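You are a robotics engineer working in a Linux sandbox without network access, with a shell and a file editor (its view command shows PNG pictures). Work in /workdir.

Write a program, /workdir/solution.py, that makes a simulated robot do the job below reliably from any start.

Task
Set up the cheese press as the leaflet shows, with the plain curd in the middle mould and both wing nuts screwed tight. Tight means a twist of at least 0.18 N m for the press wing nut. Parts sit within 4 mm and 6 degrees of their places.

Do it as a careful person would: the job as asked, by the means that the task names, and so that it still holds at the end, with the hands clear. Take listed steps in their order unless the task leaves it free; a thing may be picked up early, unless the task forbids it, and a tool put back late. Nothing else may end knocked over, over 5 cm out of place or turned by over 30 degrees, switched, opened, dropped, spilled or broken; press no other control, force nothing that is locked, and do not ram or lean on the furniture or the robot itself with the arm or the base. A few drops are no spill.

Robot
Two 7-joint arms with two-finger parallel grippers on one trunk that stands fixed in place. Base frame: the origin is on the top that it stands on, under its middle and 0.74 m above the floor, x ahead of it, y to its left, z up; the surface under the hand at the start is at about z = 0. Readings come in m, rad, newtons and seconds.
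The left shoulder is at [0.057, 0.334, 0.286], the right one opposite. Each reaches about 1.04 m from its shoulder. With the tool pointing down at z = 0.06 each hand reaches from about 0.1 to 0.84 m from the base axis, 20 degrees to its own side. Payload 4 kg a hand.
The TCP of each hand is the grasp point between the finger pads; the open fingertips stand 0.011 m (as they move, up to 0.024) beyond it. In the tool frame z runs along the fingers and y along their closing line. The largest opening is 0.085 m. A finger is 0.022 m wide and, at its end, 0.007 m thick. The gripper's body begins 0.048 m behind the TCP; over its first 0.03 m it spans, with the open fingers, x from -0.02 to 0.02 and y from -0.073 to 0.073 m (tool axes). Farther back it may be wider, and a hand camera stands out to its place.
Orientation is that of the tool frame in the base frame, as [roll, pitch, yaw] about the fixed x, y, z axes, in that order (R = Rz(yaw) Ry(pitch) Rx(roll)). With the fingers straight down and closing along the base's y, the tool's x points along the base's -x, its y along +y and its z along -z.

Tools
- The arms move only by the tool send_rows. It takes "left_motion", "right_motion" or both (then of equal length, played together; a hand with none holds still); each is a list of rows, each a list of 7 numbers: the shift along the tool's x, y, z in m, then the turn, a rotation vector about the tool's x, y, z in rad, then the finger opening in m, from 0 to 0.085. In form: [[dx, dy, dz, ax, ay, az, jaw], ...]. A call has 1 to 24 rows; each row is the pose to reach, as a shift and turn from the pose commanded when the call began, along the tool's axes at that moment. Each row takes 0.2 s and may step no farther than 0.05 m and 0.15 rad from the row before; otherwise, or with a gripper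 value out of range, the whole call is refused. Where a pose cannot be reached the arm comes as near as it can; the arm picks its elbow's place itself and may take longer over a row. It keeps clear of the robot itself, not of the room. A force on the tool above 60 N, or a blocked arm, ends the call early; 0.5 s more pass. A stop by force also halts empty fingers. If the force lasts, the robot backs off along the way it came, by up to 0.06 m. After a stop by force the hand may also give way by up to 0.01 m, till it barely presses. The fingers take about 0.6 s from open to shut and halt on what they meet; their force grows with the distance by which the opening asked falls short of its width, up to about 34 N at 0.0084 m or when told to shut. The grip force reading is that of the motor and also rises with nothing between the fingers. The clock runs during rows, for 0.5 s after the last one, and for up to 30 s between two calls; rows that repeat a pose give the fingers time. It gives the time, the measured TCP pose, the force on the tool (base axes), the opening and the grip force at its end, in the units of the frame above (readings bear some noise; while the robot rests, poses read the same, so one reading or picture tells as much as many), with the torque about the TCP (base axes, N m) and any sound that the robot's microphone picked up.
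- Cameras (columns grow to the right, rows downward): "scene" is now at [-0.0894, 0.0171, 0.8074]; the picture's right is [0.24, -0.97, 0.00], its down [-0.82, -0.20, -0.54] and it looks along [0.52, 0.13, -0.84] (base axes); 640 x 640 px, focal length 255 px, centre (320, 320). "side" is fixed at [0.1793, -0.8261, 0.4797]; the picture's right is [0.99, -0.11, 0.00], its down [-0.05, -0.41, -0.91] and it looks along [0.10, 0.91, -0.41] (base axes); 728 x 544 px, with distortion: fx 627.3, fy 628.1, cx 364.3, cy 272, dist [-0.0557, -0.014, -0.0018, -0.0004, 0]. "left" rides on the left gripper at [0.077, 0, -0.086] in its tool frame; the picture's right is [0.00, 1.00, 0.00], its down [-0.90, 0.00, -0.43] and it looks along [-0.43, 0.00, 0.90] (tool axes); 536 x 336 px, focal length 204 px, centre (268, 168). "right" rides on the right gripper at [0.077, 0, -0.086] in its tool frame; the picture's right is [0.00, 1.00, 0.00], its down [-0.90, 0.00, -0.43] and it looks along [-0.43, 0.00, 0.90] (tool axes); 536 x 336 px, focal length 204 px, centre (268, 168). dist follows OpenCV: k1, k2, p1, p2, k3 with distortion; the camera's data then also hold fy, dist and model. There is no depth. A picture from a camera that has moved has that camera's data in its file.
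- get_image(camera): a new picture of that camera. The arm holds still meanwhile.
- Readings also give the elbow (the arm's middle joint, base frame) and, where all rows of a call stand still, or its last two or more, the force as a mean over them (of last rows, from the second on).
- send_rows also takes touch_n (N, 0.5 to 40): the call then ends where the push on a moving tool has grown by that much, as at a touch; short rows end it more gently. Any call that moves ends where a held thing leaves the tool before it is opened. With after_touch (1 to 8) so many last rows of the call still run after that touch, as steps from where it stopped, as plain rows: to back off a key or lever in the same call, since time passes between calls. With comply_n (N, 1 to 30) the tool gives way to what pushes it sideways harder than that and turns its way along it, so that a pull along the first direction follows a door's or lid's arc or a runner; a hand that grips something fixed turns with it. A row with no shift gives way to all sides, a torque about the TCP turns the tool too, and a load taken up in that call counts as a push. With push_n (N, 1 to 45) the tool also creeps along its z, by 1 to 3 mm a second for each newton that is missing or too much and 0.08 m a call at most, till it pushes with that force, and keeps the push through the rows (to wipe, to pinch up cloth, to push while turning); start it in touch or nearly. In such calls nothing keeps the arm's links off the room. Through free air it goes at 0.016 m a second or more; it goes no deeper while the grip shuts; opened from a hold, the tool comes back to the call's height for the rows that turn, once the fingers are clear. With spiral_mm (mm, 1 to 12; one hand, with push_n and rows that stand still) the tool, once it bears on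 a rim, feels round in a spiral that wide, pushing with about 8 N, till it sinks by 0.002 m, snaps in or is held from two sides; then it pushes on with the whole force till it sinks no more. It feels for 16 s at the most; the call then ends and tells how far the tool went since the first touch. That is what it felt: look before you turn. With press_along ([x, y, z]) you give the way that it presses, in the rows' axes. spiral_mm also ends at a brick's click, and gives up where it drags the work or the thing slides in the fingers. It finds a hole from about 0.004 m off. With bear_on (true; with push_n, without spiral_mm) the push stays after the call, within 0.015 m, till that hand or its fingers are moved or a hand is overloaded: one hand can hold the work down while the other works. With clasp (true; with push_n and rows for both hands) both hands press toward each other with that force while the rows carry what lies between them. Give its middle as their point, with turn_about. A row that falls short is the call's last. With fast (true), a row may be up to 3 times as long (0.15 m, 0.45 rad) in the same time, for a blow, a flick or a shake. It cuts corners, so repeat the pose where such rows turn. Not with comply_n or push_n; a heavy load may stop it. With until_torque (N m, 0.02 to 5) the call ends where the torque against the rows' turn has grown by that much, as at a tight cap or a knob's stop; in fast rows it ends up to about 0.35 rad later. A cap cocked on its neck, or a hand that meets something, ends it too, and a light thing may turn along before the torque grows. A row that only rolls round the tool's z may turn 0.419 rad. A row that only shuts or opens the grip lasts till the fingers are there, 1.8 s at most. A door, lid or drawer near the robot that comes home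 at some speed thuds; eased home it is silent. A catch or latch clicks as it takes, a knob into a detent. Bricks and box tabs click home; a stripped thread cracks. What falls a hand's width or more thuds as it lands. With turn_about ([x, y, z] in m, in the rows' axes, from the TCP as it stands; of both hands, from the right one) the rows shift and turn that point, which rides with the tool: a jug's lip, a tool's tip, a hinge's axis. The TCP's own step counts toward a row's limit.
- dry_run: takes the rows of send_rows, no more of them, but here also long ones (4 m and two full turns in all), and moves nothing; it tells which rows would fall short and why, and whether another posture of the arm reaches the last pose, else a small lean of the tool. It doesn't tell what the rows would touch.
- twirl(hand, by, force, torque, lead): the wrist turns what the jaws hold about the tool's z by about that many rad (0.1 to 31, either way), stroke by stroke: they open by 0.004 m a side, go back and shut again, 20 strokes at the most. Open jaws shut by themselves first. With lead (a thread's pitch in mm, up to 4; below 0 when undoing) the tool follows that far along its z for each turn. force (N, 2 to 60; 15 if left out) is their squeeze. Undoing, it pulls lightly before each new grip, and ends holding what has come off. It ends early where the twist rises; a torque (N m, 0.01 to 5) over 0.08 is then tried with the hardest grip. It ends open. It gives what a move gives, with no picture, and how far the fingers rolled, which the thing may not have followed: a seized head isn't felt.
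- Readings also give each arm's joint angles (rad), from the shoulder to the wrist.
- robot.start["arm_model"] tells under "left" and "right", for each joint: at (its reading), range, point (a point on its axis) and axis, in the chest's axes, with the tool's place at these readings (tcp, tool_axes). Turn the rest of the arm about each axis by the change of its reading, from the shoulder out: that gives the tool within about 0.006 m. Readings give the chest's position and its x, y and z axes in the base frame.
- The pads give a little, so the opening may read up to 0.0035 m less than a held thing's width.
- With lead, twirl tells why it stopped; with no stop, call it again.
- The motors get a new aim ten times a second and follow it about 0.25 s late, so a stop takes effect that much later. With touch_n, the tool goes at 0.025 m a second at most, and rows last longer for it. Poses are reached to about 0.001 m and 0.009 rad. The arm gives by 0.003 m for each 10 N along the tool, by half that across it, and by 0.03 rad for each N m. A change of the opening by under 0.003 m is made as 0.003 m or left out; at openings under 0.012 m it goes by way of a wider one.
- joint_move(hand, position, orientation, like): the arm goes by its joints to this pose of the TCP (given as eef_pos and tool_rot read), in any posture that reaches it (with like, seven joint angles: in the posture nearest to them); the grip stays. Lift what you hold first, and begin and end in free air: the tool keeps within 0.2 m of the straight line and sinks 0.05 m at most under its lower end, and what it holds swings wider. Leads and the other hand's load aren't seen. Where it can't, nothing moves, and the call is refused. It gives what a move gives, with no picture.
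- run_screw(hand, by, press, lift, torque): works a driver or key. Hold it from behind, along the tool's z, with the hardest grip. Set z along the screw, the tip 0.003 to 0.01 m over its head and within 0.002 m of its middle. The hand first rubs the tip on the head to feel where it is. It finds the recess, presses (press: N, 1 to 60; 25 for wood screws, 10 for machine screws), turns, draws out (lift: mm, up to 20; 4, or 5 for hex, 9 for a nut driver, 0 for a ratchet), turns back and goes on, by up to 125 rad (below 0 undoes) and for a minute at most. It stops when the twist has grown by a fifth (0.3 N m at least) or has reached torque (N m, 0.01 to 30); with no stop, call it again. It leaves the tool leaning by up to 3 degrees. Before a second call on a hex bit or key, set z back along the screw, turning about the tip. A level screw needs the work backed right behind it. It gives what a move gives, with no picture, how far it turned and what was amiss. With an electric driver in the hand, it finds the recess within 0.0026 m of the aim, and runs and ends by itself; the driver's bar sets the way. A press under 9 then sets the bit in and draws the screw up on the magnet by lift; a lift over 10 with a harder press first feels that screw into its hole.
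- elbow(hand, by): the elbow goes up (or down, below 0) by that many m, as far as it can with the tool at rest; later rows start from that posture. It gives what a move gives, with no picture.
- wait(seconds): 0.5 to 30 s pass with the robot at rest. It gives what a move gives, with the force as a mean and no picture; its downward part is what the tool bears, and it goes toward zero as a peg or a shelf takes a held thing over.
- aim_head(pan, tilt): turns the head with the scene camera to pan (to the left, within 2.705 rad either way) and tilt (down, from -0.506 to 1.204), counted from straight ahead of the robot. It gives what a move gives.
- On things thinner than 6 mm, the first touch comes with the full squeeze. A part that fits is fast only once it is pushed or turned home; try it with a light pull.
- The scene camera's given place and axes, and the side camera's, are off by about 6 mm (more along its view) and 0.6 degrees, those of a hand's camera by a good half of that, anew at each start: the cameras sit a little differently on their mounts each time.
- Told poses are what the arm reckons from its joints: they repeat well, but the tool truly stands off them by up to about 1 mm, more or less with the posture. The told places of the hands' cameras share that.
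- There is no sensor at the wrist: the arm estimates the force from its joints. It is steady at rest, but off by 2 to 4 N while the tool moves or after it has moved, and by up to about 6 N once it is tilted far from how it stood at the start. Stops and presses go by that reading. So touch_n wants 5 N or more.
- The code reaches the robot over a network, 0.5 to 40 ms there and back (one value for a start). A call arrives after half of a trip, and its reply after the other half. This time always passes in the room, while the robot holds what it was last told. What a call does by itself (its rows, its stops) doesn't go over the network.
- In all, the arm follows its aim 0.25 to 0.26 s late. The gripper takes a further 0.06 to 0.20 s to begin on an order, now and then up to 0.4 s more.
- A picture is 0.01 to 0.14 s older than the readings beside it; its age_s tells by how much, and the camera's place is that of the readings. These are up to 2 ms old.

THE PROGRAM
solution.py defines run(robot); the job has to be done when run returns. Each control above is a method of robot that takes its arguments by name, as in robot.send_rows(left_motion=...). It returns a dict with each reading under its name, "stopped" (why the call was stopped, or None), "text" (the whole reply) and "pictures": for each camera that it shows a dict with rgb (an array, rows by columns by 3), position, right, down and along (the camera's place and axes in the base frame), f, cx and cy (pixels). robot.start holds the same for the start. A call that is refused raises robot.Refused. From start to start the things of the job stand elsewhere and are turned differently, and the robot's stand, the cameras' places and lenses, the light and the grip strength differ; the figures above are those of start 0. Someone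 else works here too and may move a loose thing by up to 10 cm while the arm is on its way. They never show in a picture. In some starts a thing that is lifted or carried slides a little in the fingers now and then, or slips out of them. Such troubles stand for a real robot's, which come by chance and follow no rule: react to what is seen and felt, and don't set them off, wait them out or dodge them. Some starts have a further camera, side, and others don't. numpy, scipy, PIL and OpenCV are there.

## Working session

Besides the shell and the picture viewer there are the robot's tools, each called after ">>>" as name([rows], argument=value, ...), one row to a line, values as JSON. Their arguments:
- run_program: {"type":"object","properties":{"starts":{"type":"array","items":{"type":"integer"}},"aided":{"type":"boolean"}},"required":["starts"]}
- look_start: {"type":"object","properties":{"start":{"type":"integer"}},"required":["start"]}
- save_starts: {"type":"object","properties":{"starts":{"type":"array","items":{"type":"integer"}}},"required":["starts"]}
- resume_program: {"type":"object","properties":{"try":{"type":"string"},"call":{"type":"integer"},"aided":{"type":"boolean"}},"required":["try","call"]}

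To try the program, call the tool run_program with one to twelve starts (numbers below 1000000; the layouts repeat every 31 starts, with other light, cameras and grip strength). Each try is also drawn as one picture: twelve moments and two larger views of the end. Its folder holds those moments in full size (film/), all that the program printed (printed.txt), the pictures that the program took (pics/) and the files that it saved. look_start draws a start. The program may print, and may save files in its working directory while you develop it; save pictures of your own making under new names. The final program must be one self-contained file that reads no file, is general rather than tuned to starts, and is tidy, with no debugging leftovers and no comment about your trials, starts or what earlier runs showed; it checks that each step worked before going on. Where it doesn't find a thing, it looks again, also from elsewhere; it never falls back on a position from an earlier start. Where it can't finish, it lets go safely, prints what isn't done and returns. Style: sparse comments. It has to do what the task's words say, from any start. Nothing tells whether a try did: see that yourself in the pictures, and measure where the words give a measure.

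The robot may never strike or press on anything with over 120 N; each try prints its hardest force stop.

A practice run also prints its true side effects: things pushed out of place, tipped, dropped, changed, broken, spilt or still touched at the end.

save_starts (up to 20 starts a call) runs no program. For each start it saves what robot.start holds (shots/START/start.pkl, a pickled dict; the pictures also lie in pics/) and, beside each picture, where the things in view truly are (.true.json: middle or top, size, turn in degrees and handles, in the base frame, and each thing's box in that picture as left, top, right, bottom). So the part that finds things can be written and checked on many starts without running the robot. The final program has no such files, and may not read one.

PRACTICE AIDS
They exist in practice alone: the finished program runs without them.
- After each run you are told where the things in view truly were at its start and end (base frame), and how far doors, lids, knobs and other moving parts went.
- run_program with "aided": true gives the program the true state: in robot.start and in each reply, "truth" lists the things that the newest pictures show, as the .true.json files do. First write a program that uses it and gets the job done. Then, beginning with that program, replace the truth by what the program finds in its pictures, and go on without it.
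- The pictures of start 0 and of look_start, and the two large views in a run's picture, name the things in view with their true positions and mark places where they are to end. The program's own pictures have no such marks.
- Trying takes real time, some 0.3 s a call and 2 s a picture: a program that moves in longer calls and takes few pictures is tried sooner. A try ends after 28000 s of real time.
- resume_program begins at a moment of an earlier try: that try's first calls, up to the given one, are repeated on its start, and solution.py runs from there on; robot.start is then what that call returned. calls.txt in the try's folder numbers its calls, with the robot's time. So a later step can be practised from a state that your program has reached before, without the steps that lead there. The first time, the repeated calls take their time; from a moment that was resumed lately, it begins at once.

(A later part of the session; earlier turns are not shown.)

```bash
cd /workdir && cat dev/p6_job.py dev/x_dev.py; cat mk lg py; cat dev/lib.py dev/show.py
```

```text
# ---------------------------------------------------------------- the job

CRUISE = 0.235
LOOKOUTS = [(0.46, 0.36, 15), (0.46, 0.11, 15), (0.26, 0.08, 30), (0.28, 0.30, 30)]
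MORE_LOOKOUTS = [(0.17, 0.12, 35), (0.36, 0.2, 20), (0.5, 0.25, 10), (0.4, 0.5, 20), (0.24, 0.52, 30), (0.38, -0.03, 20)]
SPINS = np.arange(24) * 15 * DEG


def grasp(kind, hold, spin):
    """The tool's pose in the frame of the part."""
    lean, height, aside = hold
    R = down(spin, lean * DEG)
    tips = Z * (height + 11 * abs(np.sin(lean * DEG))) * MM - turn(spin * Z) @ X * aside * MM
    return Pose(tips - tip(HOLDS[kind][0] * MM) * R[:, 2], R)


def spins(kind):
    return SPINS if kind.round else (0, np.pi)


def right_way_up(thing):
    if thing.kind.two_way and thing.pose.R[2, 2] < 0:
        thing.pose = thing.pose * Pose(Z * thing.kind.height, turn(np.pi * X))
    return thing


class Seat:
    """Where a part belongs: on a base thing, at x and z (mm) in its frame; it begins to engage at the height mouth."""

    def __init__(self, kind, base, x, z, mouth):
        self.kind, self.base, self.offset, self.depth = kind, base, np.array([x, 0, z]) * MM, (mouth - z) * MM
        self.on_rod = base.kind is FOOT

    def pose(self, base=None):
        base = base or self.base.pose
        return Pose(base(self.offset), turn(base.yaw * Z))


class Job:
    def __init__(self, robot):
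        self.arms = [Arm(robot, 'left'), Arm(robot, 'right')]
        self.loose, self.fitted, self.failed, self.room = [], [], [], None

    # ------------------------------------------------------------ getting about

    def clearance(self, points, but=()):
        return min(0.03, self.room.distance(points), *(t.distance(points) for t in self.loose + self.fitted if t not in but))

    def outline(self, arm, tool, jaw=None):
        points = gripper_points(round(max(arm.width, jaw or 0), 2))
        if arm.held:
            points = np.vstack([points] + [arm.grip(part[0]) for part in arm.held.shape.fixed])
        return tool(points)

    def travel(self, arm, target, jaw=None):
        """Up, across and down, no higher than the things on the way call for."""
        for other in self.arms:
            if other is not arm and np.linalg.norm(other.tool.p - other.home.p) > 0.05:
                self.park(other)
        self.cross(arm, target, jaw)

    def park(self, arm):
        self.cross(arm, arm.home, OPEN)
        if arm.wound_up:
            arm.unwind(arm.home)

    def cross(self, arm, target, jaw):
        start, points = arm.aim, self.outline(arm, Pose(), jaw)
        shares = np.linspace(0, 1, 8 + int(np.linalg.norm(target.p - start.p) / 0.015))
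        way, height = between(start, target, shares, arm.laps(start, target, arm.joints[6])), max(start.p[2], target.p[2])
        while height < CRUISE + 0.02:
            gaps = [self.clearance(p(points) + Z * (height - p.p[2]), [arm.held]) for p in way] if self.room else [0]
            if min(gaps) > max(0.005, min(0.012, gaps[0] - 0.002, gaps[-1] - 0.002)):
                break
            height += 0.02
        if height > start.p[2] + 0.002:
            arm.go(start + Z * (height - start.p[2]))
        arm.go(target + Z * (height - target.p[2]), jaw)
        if height > target.p[2] + 0.002:
            arm.go(target)

    # ------------------------------------------------------------ looking round

    def look_from(self, arm, lookouts):
        views = []
        for x, y, lean in lookouts:
            R = down(0, lean * DEG)
            tool = Pose(np.array([x, y * arm.side, 0.345]) - R @ CAMERA.p, R)
            self.cross(arm, tool, OPEN) if views else self.travel(arm, tool, OPEN)
            views.append(arm.look())
        return views

    def begin(self):
        for arm in self.arms:
            x, y, z = arm.tool.p
            arm.go(Pose((min(x, 0.4), y, max(z, 0.34)), arm.tool.R), OPEN)
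        for arm in self.arms:
            arm.unwind(arm.home)
        views = []
        for arm in self.arms:
            own = self.look_from(arm, LOOKOUTS)
            arm.white = board_white(own)
            for view in own:
                view.set_white(arm.white)
            found = detect([FOOT], own, [], Room(own))
            if not found:
                raise Trouble('the foot of the press is not in sight')
            foot, turned = found[0].pose, []
            for back, yaw in ((0.05, 90), (0.09, 180)):
                self.cross(arm, Pose((foot.p[0] - back, foot.p[1], CRUISE), down(arm.side * yaw * DEG)), OPEN)
                turned.append(arm.look())
            arm.mount = calibrate(own + turned, foot)
            note(arm.name, 'mount', (arm.mount.p - CAMERA.p) / MM, turn_of(arm.mount.R @ CAMERA.R.T) / DEG, 'white', arm.white)  #D
            for view in own + turned:
                view.set_mount(arm.mount)
            views += own + turned
        self.room = Room(views)
        self.foot = locate(FOOT, foot.p, foot.yaw, views, 15)
        level = Pose(np.r_[self.foot.pose.p[:2], BOARD_TOP], turn(self.foot.pose.yaw % np.pi * Z))
        self.foot.pose = fit(FOOT.shape, level, views, (1, 1, 0.01), (0.001, 0.001, 1))
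        self.fitted = [self.foot]
        self.take_stock(views)

    def missing(self):
        kinds = [t.kind for t in self.loose + self.fitted]
        return [kind for kind in KINDS for _ in range(kind.count - kinds.count(kind))]

    def take_stock(self, views):
        self.loose += [right_way_up(t) for t in detect(self.missing(), views, self.loose + self.fitted, self.room)]
        note('stock', [(t.kind.name[:7], *(t.middle / MM).round().astype(int).tolist(), round(t.pose.tilt / DEG), round(float(t.score), 2)) for t in self.loose], [k.name for k in self.missing()])  #D

    def survey(self, kind):
        """Looks the table over afresh, and from more places while no part of this kind turns up."""
        views = []
        for lookouts in (LOOKOUTS, MORE_LOOKOUTS):
            views += [v for arm in self.arms for v in self.look_from(arm, lookouts)]
            self.loose = []
            self.take_stock(views)
            if any(t.kind is kind for t in self.loose):
                return
        raise Trouble(f'no {kind.name} is in sight')

    # ------------------------------------------------------------ planning

    def strain(self, arm, tool, jaw, but=()):
        """What it costs to have the tool there: little where the arm is at ease and the hand is clear of things."""
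        ease = min(arm.ease(tool), arm.ease(tool + Z * 0.07))
        if ease < 0:
            return np.inf
        points = tool(gripper_points(round(jaw, 3)))
        if (points[:, 2] - self.room.level(points)).min() < -0.5 * MM:
            return np.inf
        room = min(self.clearance(points + Z * z, but) for z in (0, 0.015, 0.035))
        return 10 * max(0, 0.3 - ease) + max(0, 3 - room / (4 * MM)) ** 2 + 30 * (room < 0)

    def release_height(self, kind, tool, jaw):
        """How far above its seat a part must be let go for the fingers to stay clear."""
        points = tool(gripper_points(round(jaw, 3)))
        bases = [t for t in self.fitted if t.kind is not FOOT]
        return next((z for z in np.arange(0, 0.04, 0.5 * MM) if all(t.distance(points + Z * z) > 1.3 * MM for t in bases)), 0.04)

    def seatings(self, arm, seat, held_at):
        """Cost and turn for each way round that a part, held with the tool at held_at in its frame, can be seated."""
        jaw, found = HOLDS[seat.kind][0] * MM + 0.008, []
        for spin in SPINS if seat.kind.round or seat.kind is NUT else spins(seat.kind):
            tool = seat.pose() * Pose(R=turn(spin * Z)) * held_at
            if seat.kind in (SPRING, WASHER, NUT):
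                tool = tool + Z * (seat.depth + 0.02)
            elif not seat.on_rod:
                tool = tool + Z * max(0.006, seat.depth + 0.01 - HOLDS[seat.kind][1][0][1] * MM)
            found.append((self.strain(arm, tool, jaw, [arm.held]), spin, arm.posture(tool)[6]))
        return found

    def plan(self, thing, seat):
        """Arm, tool pose in the part's frame and turn at the seat."""
        kind, found = thing.kind, []
        for arm in self.arms:
            for rank, hold in enumerate(HOLDS[kind][1]):
                ends = self.seatings(arm, seat, grasp(kind, hold, 0))
                for spin in spins(kind):
                    tool = thing.pose * grasp(kind, hold, spin)
                    cost, roll = self.strain(arm, tool, opening(kind), [thing]), arm.posture(tool)[6]
                    end_cost, end_spin = min((c + 0.2 * abs(r - roll), s) for c, s, r in ends)
                    cost += end_cost + rank + 2 * np.linalg.norm(tool.p - arm.shoulder) + 0.1 * abs(abs(roll) - 1.5)
                    cost += sum(12 * np.exp(-np.sum((tool.R - p.R) ** 2) - np.sum((tool.p - p.p) ** 2) / 0.002) for a, p in self.failed if a is arm)
                    found.append((cost, arm, grasp(kind, hold, spin), end_spin - spin))
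        cost, arm, held_at, spin = min(found, key=lambda f: f[0])
        if not np.isfinite(cost):
            raise Trouble(f'the {kind.name} is out of reach')
        note('  plan', arm.name, 'cost %.1f' % cost, 'lean %.0f' % (180 - held_at.tilt / DEG), arm.posture(thing.pose * held_at)[[1, 3, 5, 6]], arm.posture(seat.pose() * Pose(R=turn(spin * Z)) * held_at)[[1, 3, 5, 6]])  #D
        return arm, held_at, spin

    # ------------------------------------------------------------ picking up

    def inspect(self, arm, thing, tool):
        """Measures the part from two places above the tool pose that will take it."""
        above, views = tool + Z * (max(0.07, thing.middle[2] + 0.045) - (tool(Z * tip(OPEN))[2] - 0.005)), []
        sideways = tool.R[:, 1] * (1, 1, 0) * 0.03
        aside = max((above + Z * 0.035 + s * sideways for s in (1, -1, 0)),
                    key=lambda p: min(self.clearance(p(gripper_points(OPEN))), 0.012) + min(arm.ease(p), 0.2) / 10)
        for pose in (aside, above):
            self.travel(arm, pose, OPEN)
            views.append(arm.look())
        kinds = (SPRING, NUT) if thing.kind in (SPRING, NUT) else (thing.kind,)
        screens = [(t.shape, t.pose) for t in self.loose + self.fitted if t is not thing and np.linalg.norm(t.middle - thing.middle) < 0.1]
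        seen = right_way_up(max((locate(k, thing.middle, thing.pose.yaw, views, 10, screens) for k in kinds), key=lambda t: t.score))
        bottom, ground = seen.pose.p[2], self.room.level(seen.pose(seen.shape.core)).max()
        note('  seen', seen.kind.name, '%.2f' % seen.score, 'moved', (seen.middle - thing.middle) / MM, 'z %.1f tilt %.1f' % (bottom / MM, seen.pose.tilt / DEG))  #D
        if seen.pose.tilt < 2 * DEG:
            rests = abs(bottom - ground) < 2.5 * MM
            upright = Pose(np.r_[seen.pose.p[:2], ground if rests else bottom], turn_onto(seen.pose.R[:, 2], Z) @ seen.pose.R)
            seen.pose = fit(seen.shape, upright, views, (1, 1, 0.3 if rests else 1), (0.01, 0.01, 2), screens=screens)
        snap('see ' + seen.kind.name, views, [(seen.shape, seen.pose)])  #D
        return seen

    def pick(self, thing, seat):
        arm, held_at, spin = self.plan(thing, seat)
        if arm.wound_up:
            self.park(arm)
        self.failed.append((arm, thing.pose * held_at))
        seen = self.inspect(arm, thing, thing.pose * held_at)
        self.loose.remove(thing)
        if seen.score < 0.3:
            raise Trouble(f'the {thing.kind.name} is no longer there')
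        self.loose.append(seen)
        if seen.kind is not thing.kind or seen.pose.tilt > 40 * DEG:
            raise Trouble('it is not as it seemed')
        kind, width = seen.kind, HOLDS[seen.kind][0] * MM
        seen.pose = min((seen.pose * Pose(R=turn(s * Z)) for s in spins(kind)), key=lambda p: np.linalg.norm(p.R - thing.pose.R))
        tool = seen.pose * held_at
        if self.strain(arm, tool, opening(kind), [seen]) > self.strain(arm, thing.pose * held_at, opening(kind), [seen]) + 4:
            raise Trouble('it lies otherwise than it seemed')
        if not arm.reaches(tool):
            raise Trouble(f'the {kind.name} is out of reach this way')
        near = tool + seen.pose.R[:, 2] * (kind.height + 0.006 - held_at(Z * tip(width))[2] + 0.011 * abs(held_at.R[2, 0]))
        arm.go(near + Z * max(0, arm.aim.p[2] - near.p[2] - 0.01), opening(kind))
        if arm.feel(near) or arm.feel(tool, 0.015):
            note('  touched short', (arm.tool.p - tool.p) / MM)  #D
            if np.linalg.norm(arm.tool.p - tool.p) > 2.5 * MM:
                raise Trouble(f'the fingers met something beside the {kind.name}')
            arm.go(arm.tool + Z * 1.5 * MM)
        arm.set_jaw(width - squeeze(kind))
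        note('  grip %.1f' % (arm.width / MM), (arm.tool.p - tool.p) / MM, arm.text[arm.text.find(arm.name + '_finger'):][:28].split('\n')[0])  #D
        if abs(arm.width - width + 1.5 * MM) > 3 * MM:
            raise Trouble(f'the fingers missed the {kind.name}')
        self.failed.pop()
        arm.held, arm.grip = seen, held_at.inv + ((arm.tool.inv * seen.pose)(held_at.p) * (1, 0, 1))
        arm.go(arm.aim + seen.pose.R[:, 2] * 0.035, step=0.015)
        return arm, spin

    def measure_grip(self, arm, views):
        """How the part sits in the fingers now."""
        shape, views, pads = arm.held.shape, [v.in_hand() for v in views], arm.grip.inv(Z * 0.008)
        kept = fit(shape, arm.grip, views, (0.7, 0.15, 0.5), (0.2, 0.5 if arm.held.kind.long else 1.5, 0.2), about=pads)
        angles = np.arange(-6, 7) * (1.5 if arm.held.kind.long else 4) * DEG
        slid = search(shape, [arm.grip.turned(a * Y, Z * 0.008) for a in angles], views, lattice(14, 1, (X, Z)))[0][1]
        slid = fit(shape, slid, views, (1.5, 0.15, 1.5), (0.2, 3, 0.2), about=pads)
        a, b = (support(shape, pose, views) for pose in (kept, slid))
        note('  in hand %.2f %.2f' % (a, b), *[np.r_[(p(pads) - arm.grip(pads)) / MM, turn_of(p.R @ arm.grip.R.T) / DEG] for p in (kept, slid)], 'w %.1f' % (arm.width / MM))  #D
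        arm.grip = slid if b > 1.1 * a + 0.02 else kept
        if max(a, b) < 0.2:
            raise Trouble(f'the {arm.held.kind.name} is not in the fingers')

    # ------------------------------------------------------------ putting in place

    def sight(self, arm, seat, views):
        """The seat, as this hand's camera finds it from close by."""
        base = seat.base
        others = [(t.shape, t.pose) for t in self.fitted if t is not base]
        shape, pose = base.shape, base.pose
        if seat.on_rod:
            rods = [Cylinder(4, ROD_TOP - 22, ROD_TOP, s * ROD_X, weights=(0, 1, 3)) for s in (1, -1) if s * seat.offset[0] >= 0]
            shape = Shape(rods + (FOOT.shape.solids[:1] if seat.kind.long else []), gap=1)

        def sights(x):
            moved = nudge(pose, np.r_[x[:3], 0, 0, x[3]], seat.offset)
            return [(v, shape, v.pose.inv * moved, others + [(arm.held.shape, v.tool * arm.grip)], True) for v in views]
        x = solve(sights, (MM, MM, 0.5 * MM, (0.1 if seat.kind.long else 0.001) * DEG), (3, 2, 1.5, 1.25))
        found = nudge(pose, np.r_[x[:3], 0, 0, x[3]], seat.offset)
        note('  seat', x[:3] / MM, '%.2f' % (x[3] / DEG), 'support', np.array([support(shape, found, [v], others + [(arm.held.shape, v.tool * arm.grip)]) for v in views]))  #D
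        for v in views: snap('seat ' + seat.kind.name, [v], [(shape, found), (arm.held.shape, v.tool * arm.grip)])  #D
        return seat.pose(found)

    def put(self, arm, seat, spin):
        kind, spun = seat.kind, Pose(R=turn(spin * Z))
        hover = seat.pose() * spun * arm.grip.inv + Z * (seat.depth + 0.012)
        away = unit(-hover.R[:, 0] * (1, 1, 0)) * (0.055 if kind.long else min(0.045, kind.shape.size[1] + 0.004))
        asides = [hover + turn(a * DEG * Z) @ away + Z * 0.01 for a in ((80, -80) if kind.long else (30, -30, 70, -70, 100, -100))]
        asides = [p for p in asides if arm.ease(p) > 0 and self.clearance(self.outline(arm, p), [arm.held]) > 0.006]
        views = []
        for pose in asides[:2] + [hover]:
            self.travel(arm, pose)
            views.append(arm.look())
        self.measure_grip(arm, views)
        goal = self.sight(arm, seat, views) * spun
        tool = goal * arm.grip.inv
        marks = arm.grip(np.array([[s * ROD_X * MM * kind.long, 0, 0] for s in (1, -1)]))
        release = self.release_height(kind, tool, arm.width + 0.008)
        for attempt in range(4):
            arm.settle(tool + Z * (seat.depth + 0.003), marks, 0.35 * MM)
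            touched = arm.feel(tool + Z * max(release, seat.depth - 0.007), 0.006, 6)
            note('  enter', touched, (arm.tool.p - tool.p) / MM, 'depth %.1f release %.1f' % (seat.depth / MM, release / MM), arm.force, arm.torque)  #D
            snap('enter ' + kind.name, [arm.look()], [(kind.shape, arm.tool * arm.grip)])  #D
            if not touched or arm.tool.p[2] - tool.p[2] < seat.depth - 0.002:
                break
        else:
            raise Trouble(f'the {kind.name} does not go in')
        if not touched:
            arm.feel(tool + Z * max(release, 0.004), 0.025, 10)
            arm.feel(tool + Z * (release or -0.003), 0.008, 6)
        note('  down', (arm.tool.p - tool.p) / MM, arm.force, arm.torque)  #D
        self.let_go(arm)
        return goal

    def let_go(self, arm):
        arm.set_jaw(arm.width + 0.010)
        arm.held = None

    def confirm(self, arm, thing, goal, depth):
        arm.go(arm.aim + Z * (depth * thing.kind.long + 0.045))
        arm.set_jaw(OPEN)
        views = [arm.look()]
        screens = [(t.shape, t.pose) for t in self.fitted]
        pose = fit(thing.shape, goal, views, (1.5, 1.5, 0.5), (0.1, 0.1, 0.7), screens=screens)
        note('  placed', (pose.p - goal.p) / MM, 'yaw %.2f' % (wrap(pose.yaw - goal.yaw) / DEG), 'support %.2f' % support(thing.shape, pose, views, screens))  #D
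        snap('placed ' + thing.kind.name, views, [(thing.shape, pose)])  #D
        thing.pose = Pose(np.r_[pose.p[:2], goal.p[2]], turn(self.foot.pose.yaw * Z + wrap(pose.yaw - self.foot.pose.yaw, np.pi) * Z * thing.kind.long))
        self.loose.remove(thing)
        self.fitted.append(thing)
        checkpoint(self)  #D

    def install(self, seat):
        note('==', seat.kind.name, seat.offset / MM)  #D
        for attempt in range(3):
            try:
                if not any(t.kind is seat.kind for t in self.loose):
                    self.survey(seat.kind)
                thing = min((t for t in self.loose if t.kind is seat.kind), key=lambda t: (t.pose.tilt > 40 * DEG, np.linalg.norm(t.middle - seat.pose().p)))
                arm, spin = self.pick(thing, seat)
                thing = arm.held
                self.confirm(arm, thing, self.put(arm, seat, spin), seat.depth)
                return thing
            except Trouble as trouble:
                note('  TROUBLE', trouble)  #D
                if any(a.held for a in self.arms):
                    raise
        raise Trouble(f'the {seat.kind.name} is not in place')

    def assemble(self):
        foot = self.foot
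        pan = self.install(Seat(PAN, foot, 0, FOOT_TOP, ROD_TOP))
        plate = self.install(Seat(PLATE, pan, 0, 4, 11))
        moulds = [self.install(Seat(MOULD, plate, s * BOSS_X, 12, 16)) for s in (1, 0, -1)]
        for curd, mould in zip((CHILLI, PLAIN, HERB), moulds):
            self.install(Seat(curd, mould, 0, 4, 43))
        for mould in moulds:
            self.install(Seat(FOLLOWER, mould, 0, 30, 43))
        z = FOOT_TOP + 4 + 16 + 26 + 31.5
        for kind in (WOOD_BAR, SPRING, RED_BAR, WASHER):
            for x in (0,) if kind.long else (ROD_X, -ROD_X):
                self.install(Seat(kind, foot, x, z, ROD_TOP))
            z += kind.height / MM


def opening(kind):
    return min(OPEN, HOLDS[kind][0] * MM + 0.014)


def squeeze(kind):
    return 0.004 if kind.shape is CURD or kind is MOULD else 0.009


def run(robot):
    job = Job(robot)
    try:
        job.begin()
        job.assemble()
    except Trouble as trouble:
        print('Not finished:', trouble)


import pickle, time, traceback, base64
np.set_printoptions(precision=2, suppress=True, linewidth=250)
_D = dict(n=0, snaps=[], log=None, calls=0, t=0)
def note(*a):
    if _D['log'] is None: _D['log'] = open('log.txt', 'w')
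    print('%4d' % _D['calls'], *a, file=_D['log'], flush=True)
def count_picture():
    _D['n'] += 1
    return _D['n'] - 1
def _shape(s):
    for k in KINDS:
        if k.shape is s: return k.name
    return [(type(b).__name__, b.__dict__) for b in s.solids]
def snap(name, views, items):
    for v in views:
        _D['snaps'].append(dict(name=name, call=_D['calls'], n=v.picture['n'], tool=(v.tool.p, v.tool.R), cam=(v.pose.p, v.pose.R), jaw=v.jaw, white=v.white,
                                items=[(_shape(s), p.p, p.R) for s, p in items]))
def checkpoint(job):
    th = lambda t: (t.kind.name, t.pose.p, t.pose.R, t.score)
    d = dict(loose=[th(t) for t in job.loose], fitted=[th(t) for t in job.fitted], arms=[(a.mount.p, a.mount.R, a.white) for a in job.arms], board=job.room.board.polygon)
    pickle.dump(d, open('state%d.pkl' % _D['calls'], 'wb'))
class _Spy:
    def __init__(s, r): s.r = r; s.start = r.start; s.Refused = r.Refused
    def __getattr__(s, k):
        def f(**kw):
            r = getattr(s.r, k)(**kw); _D['calls'] += 1
            _D['t'] = r.get('time_s', _D['t'])
            if r.get('sound') or r.get('sounds') or 'heard' in r.get('text', ''): note('   SOUND', r.get('sound') or r.get('sounds') or r['text'][r['text'].find('heard') - 30:][:140])
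            return r
        return f
_run = run
def run(robot):
    try:
        _run(_Spy(robot))
    except Exception:
        note(traceback.format_exc()); print(traceback.format_exc()[-300:])
    finally:
        note('end t', _D['t']); pickle.dump(_D['snaps'], open('snaps.pkl', 'wb'))
#!/bin/bash
cd /workdir; files=$(python -c "
import glob,os
print(' '.join(sorted(glob.glob('dev/p[0-9]*.py'),key=lambda f:float('0.'+os.path.basename(f)[1:].split('_')[0]))))")
cat $files "$@" > solution.py; python -m py_compile solution.py && wc -l solution.py
#!/bin/bash
# lg start [from-pattern] [lines] [width]
f=$(ls -d /workdir/runs/*_start$1 | tail -1)/log.txt
sed -n "/${2:-== }/,\$p" $f | head -${3:-200} | cut -c1-${4:-170}
#!/bin/bash
cd /workdir; PYTHONPATH=$PYTHONPATH:/workdir exec python "$@"
import sys,glob,os,pickle,time; sys.path.insert(0,'/workdir')
for f in sorted(glob.glob('/workdir/dev/p[0-9]*.py'),key=lambda f:float('0.'+os.path.basename(f)[1:].split('_')[0])):
    exec(compile(open(f).read(),f,'exec'),globals())
from dev.v import up,grid,save,shots
np.set_printoptions(precision=2,suppress=True,linewidth=200)
def told(s):
    R=np.stack([s['right'],s['down'],s['along']],1); U,_,V=np.linalg.svd(R); return Pose(s['position'],U@V)
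def toolof(s):
    h=s['hand']; return Pose(s['state'][h+'_eef_pos'],Rotation.from_euler('xyz',s['state'][h+'_tool_rot']).as_matrix())
def overlay(v,items,centre=None,r=50,k=3,label='',mask=False):
    im=v.rgb[...,::-1].astype(np.uint8)
    if mask: im[v.free==0]=im[v.free==0]//2+np.array([60,0,60],np.uint8)
    if centre is None: o=np.zeros(2)
    else:
        c=np.clip(np.round(v.project(np.array(centre))).astype(int),-100,600); o=c-r
        im=np.pad(im,((400,400),(400,400),(0,0)))[o[1]+400:o[1]+400+2*r,o[0]+400:o[0]+400+2*r]
    im=up(im,k)
    for sh,p in items:
        _,uv,_,_=v.edges(sh,v.pose.inv*p,(),not mask)
        for u in (uv-o+0.5)*k-0.5: cv2.circle(im,tuple(np.round(u).astype(int)),1 if k>2 else 0,(0,0,255) if k>2 else (0,255,255),-1)
    im=np.ascontiguousarray(im[::-1,::-1])
    cv2.putText(im,label,(4,14),0,0.5,(0,255,255),1)
    return im

def survey_views(st):
    out={}
    for h in ('left','right'):
        out[h]=[View(s,toolof(s),0.085,CAMERA) for s in shots('005_start%d'%st) if s['hand']==h and s['name'][:3]=='sur']
        w=board_white(out[h])
        for v in out[h]: v.set_white(w)
    return out
def topmap(V,things=(),k=1):
    im=np.stack([chart(V,[v.rgb[...,c] for v in V],0.02) for c in (2,1,0)],2).astype(np.uint8)
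    im=up(im[::-1,::-1],k)
    px=lambda p:((np.array(CELLS)-0.5-(p[...,1::-1]-CORNER[::-1])/CELL)*k-0.5)
    for t in things:
        p,_,_=t.shape.edges(t.pose.inv(t.middle+Z))
        for u in px(t.pose(p))[::2]: cv2.circle(im,tuple(u.round().astype(int)),0,(0,255,255),-1)
        cv2.putText(im,'%s %.2f'%(t.kind.name[:3],t.score),tuple((px(t.middle)+(-20,-12*k)).astype(int)),0,0.35,(255,255,255),1)
    return im
def note(*a): pass
def snap(*a): pass
def rundir(st): return sorted(glob.glob('/workdir/runs/*_start%s'%st))[-1] if '_' not in str(st) else '/workdir/runs/'+st
def hand_pics(d): return [f for f in sorted(glob.glob(d+'/pics/*.png'),key=lambda f:int(os.path.basename(f).split('_')[0])) if not os.path.basename(f).startswith('000_')]
def _body(name,dd):
    b=object.__new__(globals()[name]); b.__dict__.update(dd); return b
def load_snap(d,s):
    im=cv2.imread(hand_pics(d)[s['n']])[...,::-1]; tool=Pose(*s['tool'])
    v=View(dict(rgb=im,f=203.8,cx=268,cy=168,n=s['n']),tool,s['jaw'],tool.inv*Pose(*s['cam']),s['white'])
    byname={k.name:k.shape for k in KINDS}
    return v,[(byname[n] if isinstance(n,str) else Shape([_body(*b) for b in n],gap=1),Pose(p,R)) for n,p,R in s['items']]
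def snaps(st): d=rundir(st); return d,pickle.load(open(d+'/snaps.pkl','rb'))
# show.py start[,start] pattern [r k cols]
from dev.lib import *
import re
r,k,cols=(list(map(int,sys.argv[3:]))+[50,3,5][len(sys.argv[3:]):])
ims=[]
for st in sys.argv[1].split(','):
    d,S=snaps(st)
    for s in S:
        if re.search(sys.argv[2],'%s %d'%(s['name'],s['call'])):
            v,items=load_snap(d,s); sh,p=items[-1]
            ims.append(overlay(v,items if not os.environ.get('RAW') else [],p(sh.middle) if r else None,r,k,'%s %s %d'%(st[-5:],s['name'],s['call'])))
print(len(ims)); save(grid(ims[:40],cols))
```

```bash
cd /workdir && ./lg 3 '== ' 200 190 | sed -n '1,200p' | grep -v settle | cut -c1-190 | tail -95; cat shots/0/pics/*scene.true.json 2>/dev/null | head -c 1500; ls shots/0 shots/0/pics
```

```text
 110 == draining plate [0. 0. 4.]
 110   plan left cost 1.0 lean 0 [0.64 2.19 0.47 0.78] [0.72 1.79 0.74 0.38]
 118   seen draining plate 0.79 moved [ 0.4   0.03 -1.08] z 6.8 tilt 0.3
 123   grip 52.8 [ 0.27 -0.12 -0.23] left_finger_force: 28.5
 136   in hand 0.75 0.74 [ 0.12  0.17 -0.24  0.21 -0.37 -0.07] [ 0.14  0.17 -0.23  0.2  -0.41 -0.06] w 52.8
 136   seat [-0.06 -0.03 -0.34] -0.02 support [0.77 0.73 0.84]
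 149   enter False [ 0.49 -0.03  3.24] depth 7.0 release 2.0 [-0.7 -0.5  2.8] [ 0.   -0.05  0.03]
 153   down [ 0.39 -0.23  3.24] [-0.8  0.4  2.7] [ 0.04 -0.17  0.17]
 158   placed [ 0.37 -0.41  0.43] yaw 0.07 support 0.75
 158 == mould [66.  0. 12.]
 158   plan right cost 1.3 lean 15 [ 0.7   1.95  0.7  -2.06] [ 0.65  1.87  0.59 -1.13]
 168   seen mould 0.76 moved [ 0.57 -0.16 -1.68] z 7.8 tilt 0.2
 173   grip 50.4 [0.29 0.22 0.9 ] right_finger_force: 18.8
 186   in hand 0.79 0.78 [ 0.68 -0.27 -0.37 -0.21  0.1  -0.08] [ 0.51 -0.26 -0.23 -0.2   0.29 -0.08] w 50.4
 186   seat [0.43 0.85 0.43] -0.00 support [0.71 0.68 0.77]
 190   enter False [ 0.17 -0.02  1.33] depth 4.0 release 0.0 [-1.9 -2.2  1.8] [ 0.2  -0.14 -0.07]
 194    stop touch [-2.3  0.9  1.9] [-0.07 -0.07 -0.11]
 194   down [0.17 0.18 1.43] [-2.3  0.9  1.9] [-0.07 -0.07 -0.11]
 199   placed [-0.21  0.21  0.34] yaw 0.00 support 0.87
 199 == mould [ 0.  0. 12.]
 199   plan right cost 1.0 lean 15 [0.73 1.88 0.61 1.6 ] [0.7  1.75 0.78 1.64]
 208   seen mould 0.82 moved [ 0.65 -1.38 -1.24] z 7.6 tilt 0.3
 213   grip 52.0 [-0.02 -0.2  -0.17] right_finger_force: 18.3
 227   in hand 0.79 0.79 [ 0.11 -0.16  0.07 -0.13  0.24 -0.05] [ 0.11 -0.16  0.08 -0.12  0.24 -0.05] w 52.0
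 227   seat [ 0.69 -0.42  0.46] 0.00 support [0.7  0.7  0.74]
 233   enter False [-0.21 -0.67  0.7 ] depth 4.0 release 0.0 [-0.3 -1.3  2.6] [ 0.3  -0.07 -0.06]
 237    stop touch [-0.9 -2.   1.2] [ 0.22 -0.26 -0.12]
 237   down [-0.11  0.33  1.  ] [-0.9 -2.   1.2] [ 0.22 -0.26 -0.12]
 242   placed [0.2  0.52 0.59] yaw -0.00 support 0.89
 242 == mould [-66.   0.  12.]
 242   plan right cost 2.1 lean 0 [0.71 1.87 0.67 1.5 ] [0.6  1.92 0.73 0.99]
 251   seen mould 0.84 moved [ 0.2  -1.07  0.92] z 7.7 tilt 0.3
 256   grip 50.4 [ 0.47 -0.17 -0.31] right_finger_force: 19.0
 269   in hand 0.72 0.71 [-0.24 -0.23  0.42 -0.28  0.2  -0.  ] [-0.29 -0.22  0.47 -0.28  0.23 -0.  ] w 50.4
 269   seat [0.17 0.88 1.19] -0.00 support [0.67 0.67 0.77]
 271   enter False [-0.03  0.03 -0.12] depth 4.0 release 0.0 [-1.2 -1.8  1.3] [ 0.21 -0.03  0.03]
 275    stop touch [-1.1 -1.4  0.4] [ 0.06 -0.01 -0.03]
 275   down [-0.03  0.03 -0.22] [-1.1 -1.4  0.4] [ 0.06 -0.01 -0.03]
 280   placed [-0.01  0.01 -0.01] yaw -0.00 support 0.87
 280 == chilli curd [0. 0. 4.]
 280   plan right cost 1.0 lean 0 [0.62 2.17 0.5  1.28] [0.75 1.58 0.89 1.15]
 289   seen chilli curd 0.31 moved [ 1.1  -1.35 -3.2 ] z 5.2 tilt 0.1
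 294   grip 38.4 [0.39 0.16 0.45] right_finger_force: 0.0
 307   in hand 0.11 0.41 [ 0.54 -0.02  0.08 -0.   -0.38 -0.  ] [13.08 -0.09  9.24  0.04  8.08 -0.  ] w 38.4
 307   seat [ 0.35 -0.73  0.78] -0.00 support [0.88 0.88 0.85]
 313   enter False [ 0.36 -0.38 32.03] depth 39.0 release 17.5 [-1.  -1.6 -0.9] [ 0.16 -0.1  -0.04]
 317   down [ 0.26  0.32 17.63] [-0.8 -1.7  0.8] [ 0.26 -0.05  0.08]
 322   placed [-0.55 -0.29 -0.04] yaw 0.00 support 0.48
 322 == plain curd [0. 0. 4.]
 322   plan right cost 1.0 lean 0 [0.64 2.12 0.52 1.32] [0.68 1.76 0.8  1.19]
 331   seen plain curd 0.90 moved [ 0.35 -1.35  0.34] z 6.2 tilt 0.1
 336    stop stopped in row 1 (right hand): the held thing left the tool; the commanded pose is now the measured one [-2.2 -1.1  0.4] [ 0.15 -0.25 -0.04]
 336   TROUBLE the right hand stopped in row 1 (right hand): the held thing left the tool; the commanded pose is now the measured one
 336   plan right cost 1.0 lean 0 [ 0.64  2.12  0.53 -1.81] [ 0.68  1.76  0.8  -1.95]
 345   seen plain curd 0.89 moved [-1.62 -3.18 -1.19] z 6.3 tilt 0.2
 350   grip 38.8 [-0.28 -0.06  0.14] right_finger_force: 2.6
 363   in hand 0.60 0.71 [-2.34  0.17  2.56 -0.16  0.15 -0.  ] [  8.86  -0.01  -2.07   0.02 -23.39   0.  ] w 38.8
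 363   seat [-0.4   1.17  0.95] 0.00 support [0.85 0.87 0.74]
 366   enter False [-0.54  0.32 35.53] depth 39.0 release 35.5 [-2.4 -2.1 -0.5] [ 0.28 -0.34  0.15]
 370   down [-0.44  0.32 35.63] [-2.4 -2.1 -0.4] [ 0.3  -0.33  0.16]
 375   placed [ 1.57 -1.56 -0.2 ] yaw 0.00 support 0.76
 375 == herb curd [0. 0. 4.]
 375   plan right cost 1.0 lean 0 [ 0.65  2.09  0.55 -1.69] [ 0.61  1.92  0.73 -1.9 ]
 383   seen herb curd 0.83 moved [ 0.7   0.39 -3.21] z 5.4 tilt 0.1
 388   grip 38.8 [ 0.39 -0.15  0.55] right_finger_force: 1.7
 401   in hand 0.59 0.68 [-1.21  0.17  1.6  -0.08 -1.81 -0.  ] [ 10.16   0.07  -3.61  -0.01 -23.48  -0.  ] w 38.8
 401   seat [0.14 0.91 0.27] -0.00 support [0.79 0.88 0.73]
 404   enter False [-0.52 -0.08 37.73] depth 39.0 release 38.0 [-2.  -1.7 -0.9] [ 0.16 -0.04  0.21]
 408   down [-0.42 -0.08 37.93] [-1.9 -1.6 -0.9] [ 0.16 -0.04  0.21]
 413   placed [ 1.45 -2.7  -0.04] yaw -0.00 support 0.70
 413 == follower [ 0.  0. 30.]
 413   plan right cost 1.0 lean 15 [0.6  2.26 0.43 1.78] [0.76 1.48 1.02 1.78]
 423   seen follower 0.85 moved [ 0.05 -1.12 -2.14] z 7.4 tilt 0.1
 428   grip 20.0 [-0.08  0.14  0.32] right_finger_force: 26.2
 441   in hand 0.74 0.74 [ 0.08  0.02 -0.5   0.03  0.47  0.01] [ 0.24  0.02 -0.76  0.03  0.55  0.01] w 20.0
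 441   seat [ 0.28 -0.89  0.85] 0.00 support [0.88 0.88 0.82]
 443   enter False [0.25 0.09 5.98] depth 13.0 release 0.0 [-1.2  1.2 -0.9] [-0.29 -0.05 -0.02]
 447   down [-0.35 -0.01 -3.12] [-1.4 -0.2 -1.2] [ 0.02 -0.17 -0.08]
 452   placed [ 0.58 -0.8   0.77] yaw -0.00 support 0.62
 452 == follower [ 0.  0. 30.]
 452   plan right cost 1.1 lean 15 [0.6  2.26 0.49 1.99] [0.72 1.57 1.05 2.09]
 460   seen follower 0.84 moved [ 0.37 -1.01 -2.09] z 7.3 tilt 0.2
 465   grip 20.0 [ 0.06 -0.17  0.03] right_finger_force: 32.5
 478   in hand 0.74 0.74 [-0.29 -0.02 -0.29  0.07  0.09  0.02] [-0.17 -0.02 -0.5   0.07  0.1   0.02] w 20.0
 478   seat [-0.44  0.52  0.53] -0.00 support [0.88 0.88 0.82]
 483   enter False [-0.04  0.17  5.77] depth 13.0 release 0.0 [ 0.2 -1.5  0.3] [ 0.23  0.01 -0.05]
 487   down [ 0.26  0.07 -2.03] [ 0.4 -0.2  3.7] [-0.06  0.02  0.03]
 492   placed [-0.27  0.35  0.15] yaw 0.00 support 0.78
 492 == follower [ 0.  0. 30.]
 492   plan right cost 1.5 lean 15 [0.6  2.29 0.42 1.81] [0.56 1.91 0.72 1.49]
 501   seen follower 0.74 moved [  0.12  -2.32 -19.58] z 19.6 tilt 174.4
 501   TROUBLE it is not as it seemed
 501   TROUBLE the follower is out of reach
 501   TROUBLE the follower is out of reach
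 501 end t 597.7
{"time_s": 0.0, "things": [{"name": "cheese press foot", "centre": [0.38, 0.1, 0.088], "size": [0.3, 0.1, 0.16], "yaw": -90.0, "tilt": 0, "foot_top_z": [0.008, 0.169], "box": [284, 294, 371, 348]}, {"name": "whey pan", "centre": [0.495, 0.375, 0.014], "size": [0.286, 0.062, 0.011], "yaw": -90.0, "tilt": 0, "foot_top_z": [0.008, 0.019], "box": [232, 279, 303, 301]}, {"name": "draining plate", "centre": [0.365, 0.468, 0.016], "size": [0.2, 0.053, 0.016], "yaw": 106.0, "tilt": 0, "foot_top_z": [0.008, 0.024], "box": [203, 304, 259, 319]}, {"name": "cheese mould", "centre": [0.434, -0.1, 0.03], "size": [0.052, 0.052, 0.043], "yaw": 43.0, "tilt": 0, "foot_top_z": [0.008, 0.051], "box": [377, 315, 394, 333]}, {"name": "chilli curd", "centre": [0.415, -0.195, 0.021], "size": [0.042, 0.042, 0.026], "yaw": -90.0, "tilt": 0, "foot_top_z": [0.008, 0.034], "box": [405, 328, 419, 342]}, {"name": "cheese follower", "centre": [0.335, -0.11, 0.024], "size": [0.044, 0.044, 0.032], "yaw": -90.0, "tilt": 0, "foot_top_z": [0.008, 0.04], "box": [378, 344, 392, 357]}, {"name": "cheese mould", "centre": [0.495, -0.195, 0.03], "size": [0.052, 0.052, 0.043], "yaw": -90.0, "tilt": 0, "foot_top_z": [0.008, 0.051], "box": [405, 306, 423, 325]}, {"name": "plain curd", "centre": [0.407, -0.338, 0.018], "size": [0.042, 0.042, 0.026], "yaw": -106.0, "tilt": 19, "foot_top_z": [-0.002, 0.039], "box": [446, 339, 461, 353]}, {"name": "cheese follower", "centre": [0.18, -0.035, 0.016], "size": [0.044, 0.044, 0.0shots/0:
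pics
start.pkl

shots/0/pics:
000_left.json
000_left.png
000_left.true.json
000_right.json
000_right.png
000_right.true.json
000_scene.json
000_scene.png
000_scene.true.json
000_side.json
000_side.png
000_side.true.json
```

View /workdir/start0/pics/000_side.png

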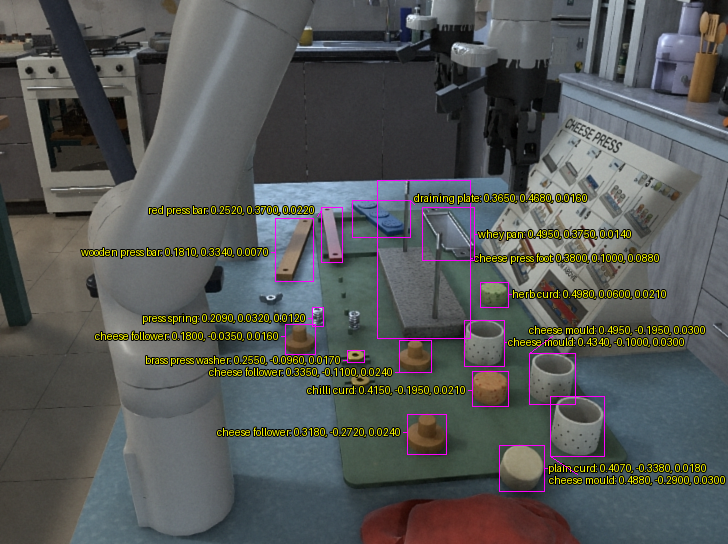

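```bash
cd /workdir && sed -n '345,353p' runs/015_start3/calls.txt | cut -c1-200; ls runs/015_start3 | head -30; cat > solution.py <<'E'
import numpy as np, cv2, os
def run(robot):
    print(os.getcwd(), os.path.exists('/workdir/dev/lib.py'))
    for j in (0.047,0.043,0.040,0.037,0.034,0.056):
        r=robot.send_rows(right_motion=[[0,0,0,0,0,0,j]])
        a=(r['right_grip_width'],r['right_finger_force'],r['stopped'])
        r=robot.wait(seconds=1.0)
        print(j,a,r['right_grip_width'],r['right_finger_force'])
        robot.get_image(camera='right')
E
```

```text
345 432.9 s get_image
346 433.2 s dry_run
347 434.4 s send_rows
348 435.7 s send_rows
349 437.7 s send_rows
350 438.6 s send_rows
351 440.1 s send_rows
352 442.2 s send_rows
353 445.1 s send_rows
calls.txt
film
film.png
log.txt
pics
printed.txt
snaps.pkl
solution.py
state110.pkl
state158.pkl
state199.pkl
state242.pkl
state280.pkl
state322.pkl
state375.pkl
state413.pkl
state452.pkl
state492.pkl
```

>>> resume_program(try="015_start3", call=349)

```text
start 3: the program ran to its end; ended at 453 s after 18 calls; force stops 0; side effects: none; picture: runs/016_start3/film.png
truly, at the start (base frame, m): cheese press foot middle [0.38, 0.0, 0.088], turned -90.0 degrees; whey pan middle [0.495, 0.275, 0.014], turned -90.0 degrees; draining plate middle [0.405, 0.29, 0.016], turned -90.0 degrees; cheese mould middle [0.495, -0.21, 0.03], turned -90.0 degrees; chilli curd middle [0.404, -0.272, 0.021], turned 119.0 degrees; cheese follower middle [0.335, -0.21, 0.024], turned -90.0 degrees; cheese mould middle [0.495, -0.295, 0.03], turned -90.0 degrees; plain curd middle [0.423, -0.367, 0.021], turned -36.0 degrees; cheese follower middle [0.335, -0.295, 0.024], turned -90.0 degrees; cheese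 mould middle [0.495, -0.38, 0.03], turned -90.0 degrees; herb curd middle [0.415, -0.21, 0.021], turned -90.0 degrees; cheese follower middle [0.345, -0.375, 0.024], turned 175.0 degrees; wooden press bar middle [0.312, 0.27, 0.025], turned -90.0 degrees; red press bar middle [0.252, 0.27, 0.022], turned -90.0 degrees; press spring middle [0.151, -0.09, 0.012], turned -65.0 degrees; brass press washer middle [0.255, -0.196, 0.017], turned -90.0 degrees
truly, at the end (base frame, m): cheese press foot middle [0.38, 0.0, 0.088], turned -90.0 degrees; whey pan middle [0.381, 0.001, 0.038], turned -90.0 degrees; draining plate middle [0.381, 0.001, 0.044], turned -90.0 degrees; cheese mould middle [0.381, 0.067, 0.07], turned -15.0 degrees; chilli curd middle [0.468, -0.327, 0.021], turned 120.0 degrees; cheese follower middle [0.335, -0.21, 0.024], turned -90.0 degrees; cheese mould middle [0.381, 0.001, 0.07], turned -45.0 degrees; plain curd middle [0.42, -0.37, 0.021], turned -48.0 degrees; cheese follower middle [0.335, -0.295, 0.024], turned -90.0 degrees; cheese mould middle [0.381, -0.065, 0.07], turned -75.0 degrees; herb curd middle [0.415, -0.21, 0.021], turned -90.0 degrees; cheese follower middle [0.345, -0.375, 0.024], turned 175.0 degrees; wooden press bar middle [0.312, 0.27, 0.025], turned -90.0 degrees; red press bar middle [0.252, 0.27, 0.022], turned -90.0 degrees; press spring middle [0.151, -0.09, 0.012], turned -65.0 degrees; brass press washer middle [0.255, -0.196, 0.017], turned -90.0 degrees
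/workdir/runs/016_start3 True
0.047 (0.0468, 0.1, None) 0.0468 0.1
0.043 (0.0428, 0.1, None) 0.0428 0.1
0.04 (0.0404, 0.9, None) 0.0404 1.2
0.037 (0.0376, 3.6, None) 0.0376 3.4
0.034 (0.036, 5.9, None) 0.036 6.1
0.056 (0.0564, 0.1, None) 0.0564 0.1
```

```bash
cd /workdir && RAW=1 ./py dev/show.py 015_start3 'seat (plain|herb)|placed (plain|herb)|see follower 501' 70 3 5
```

```text
10
```

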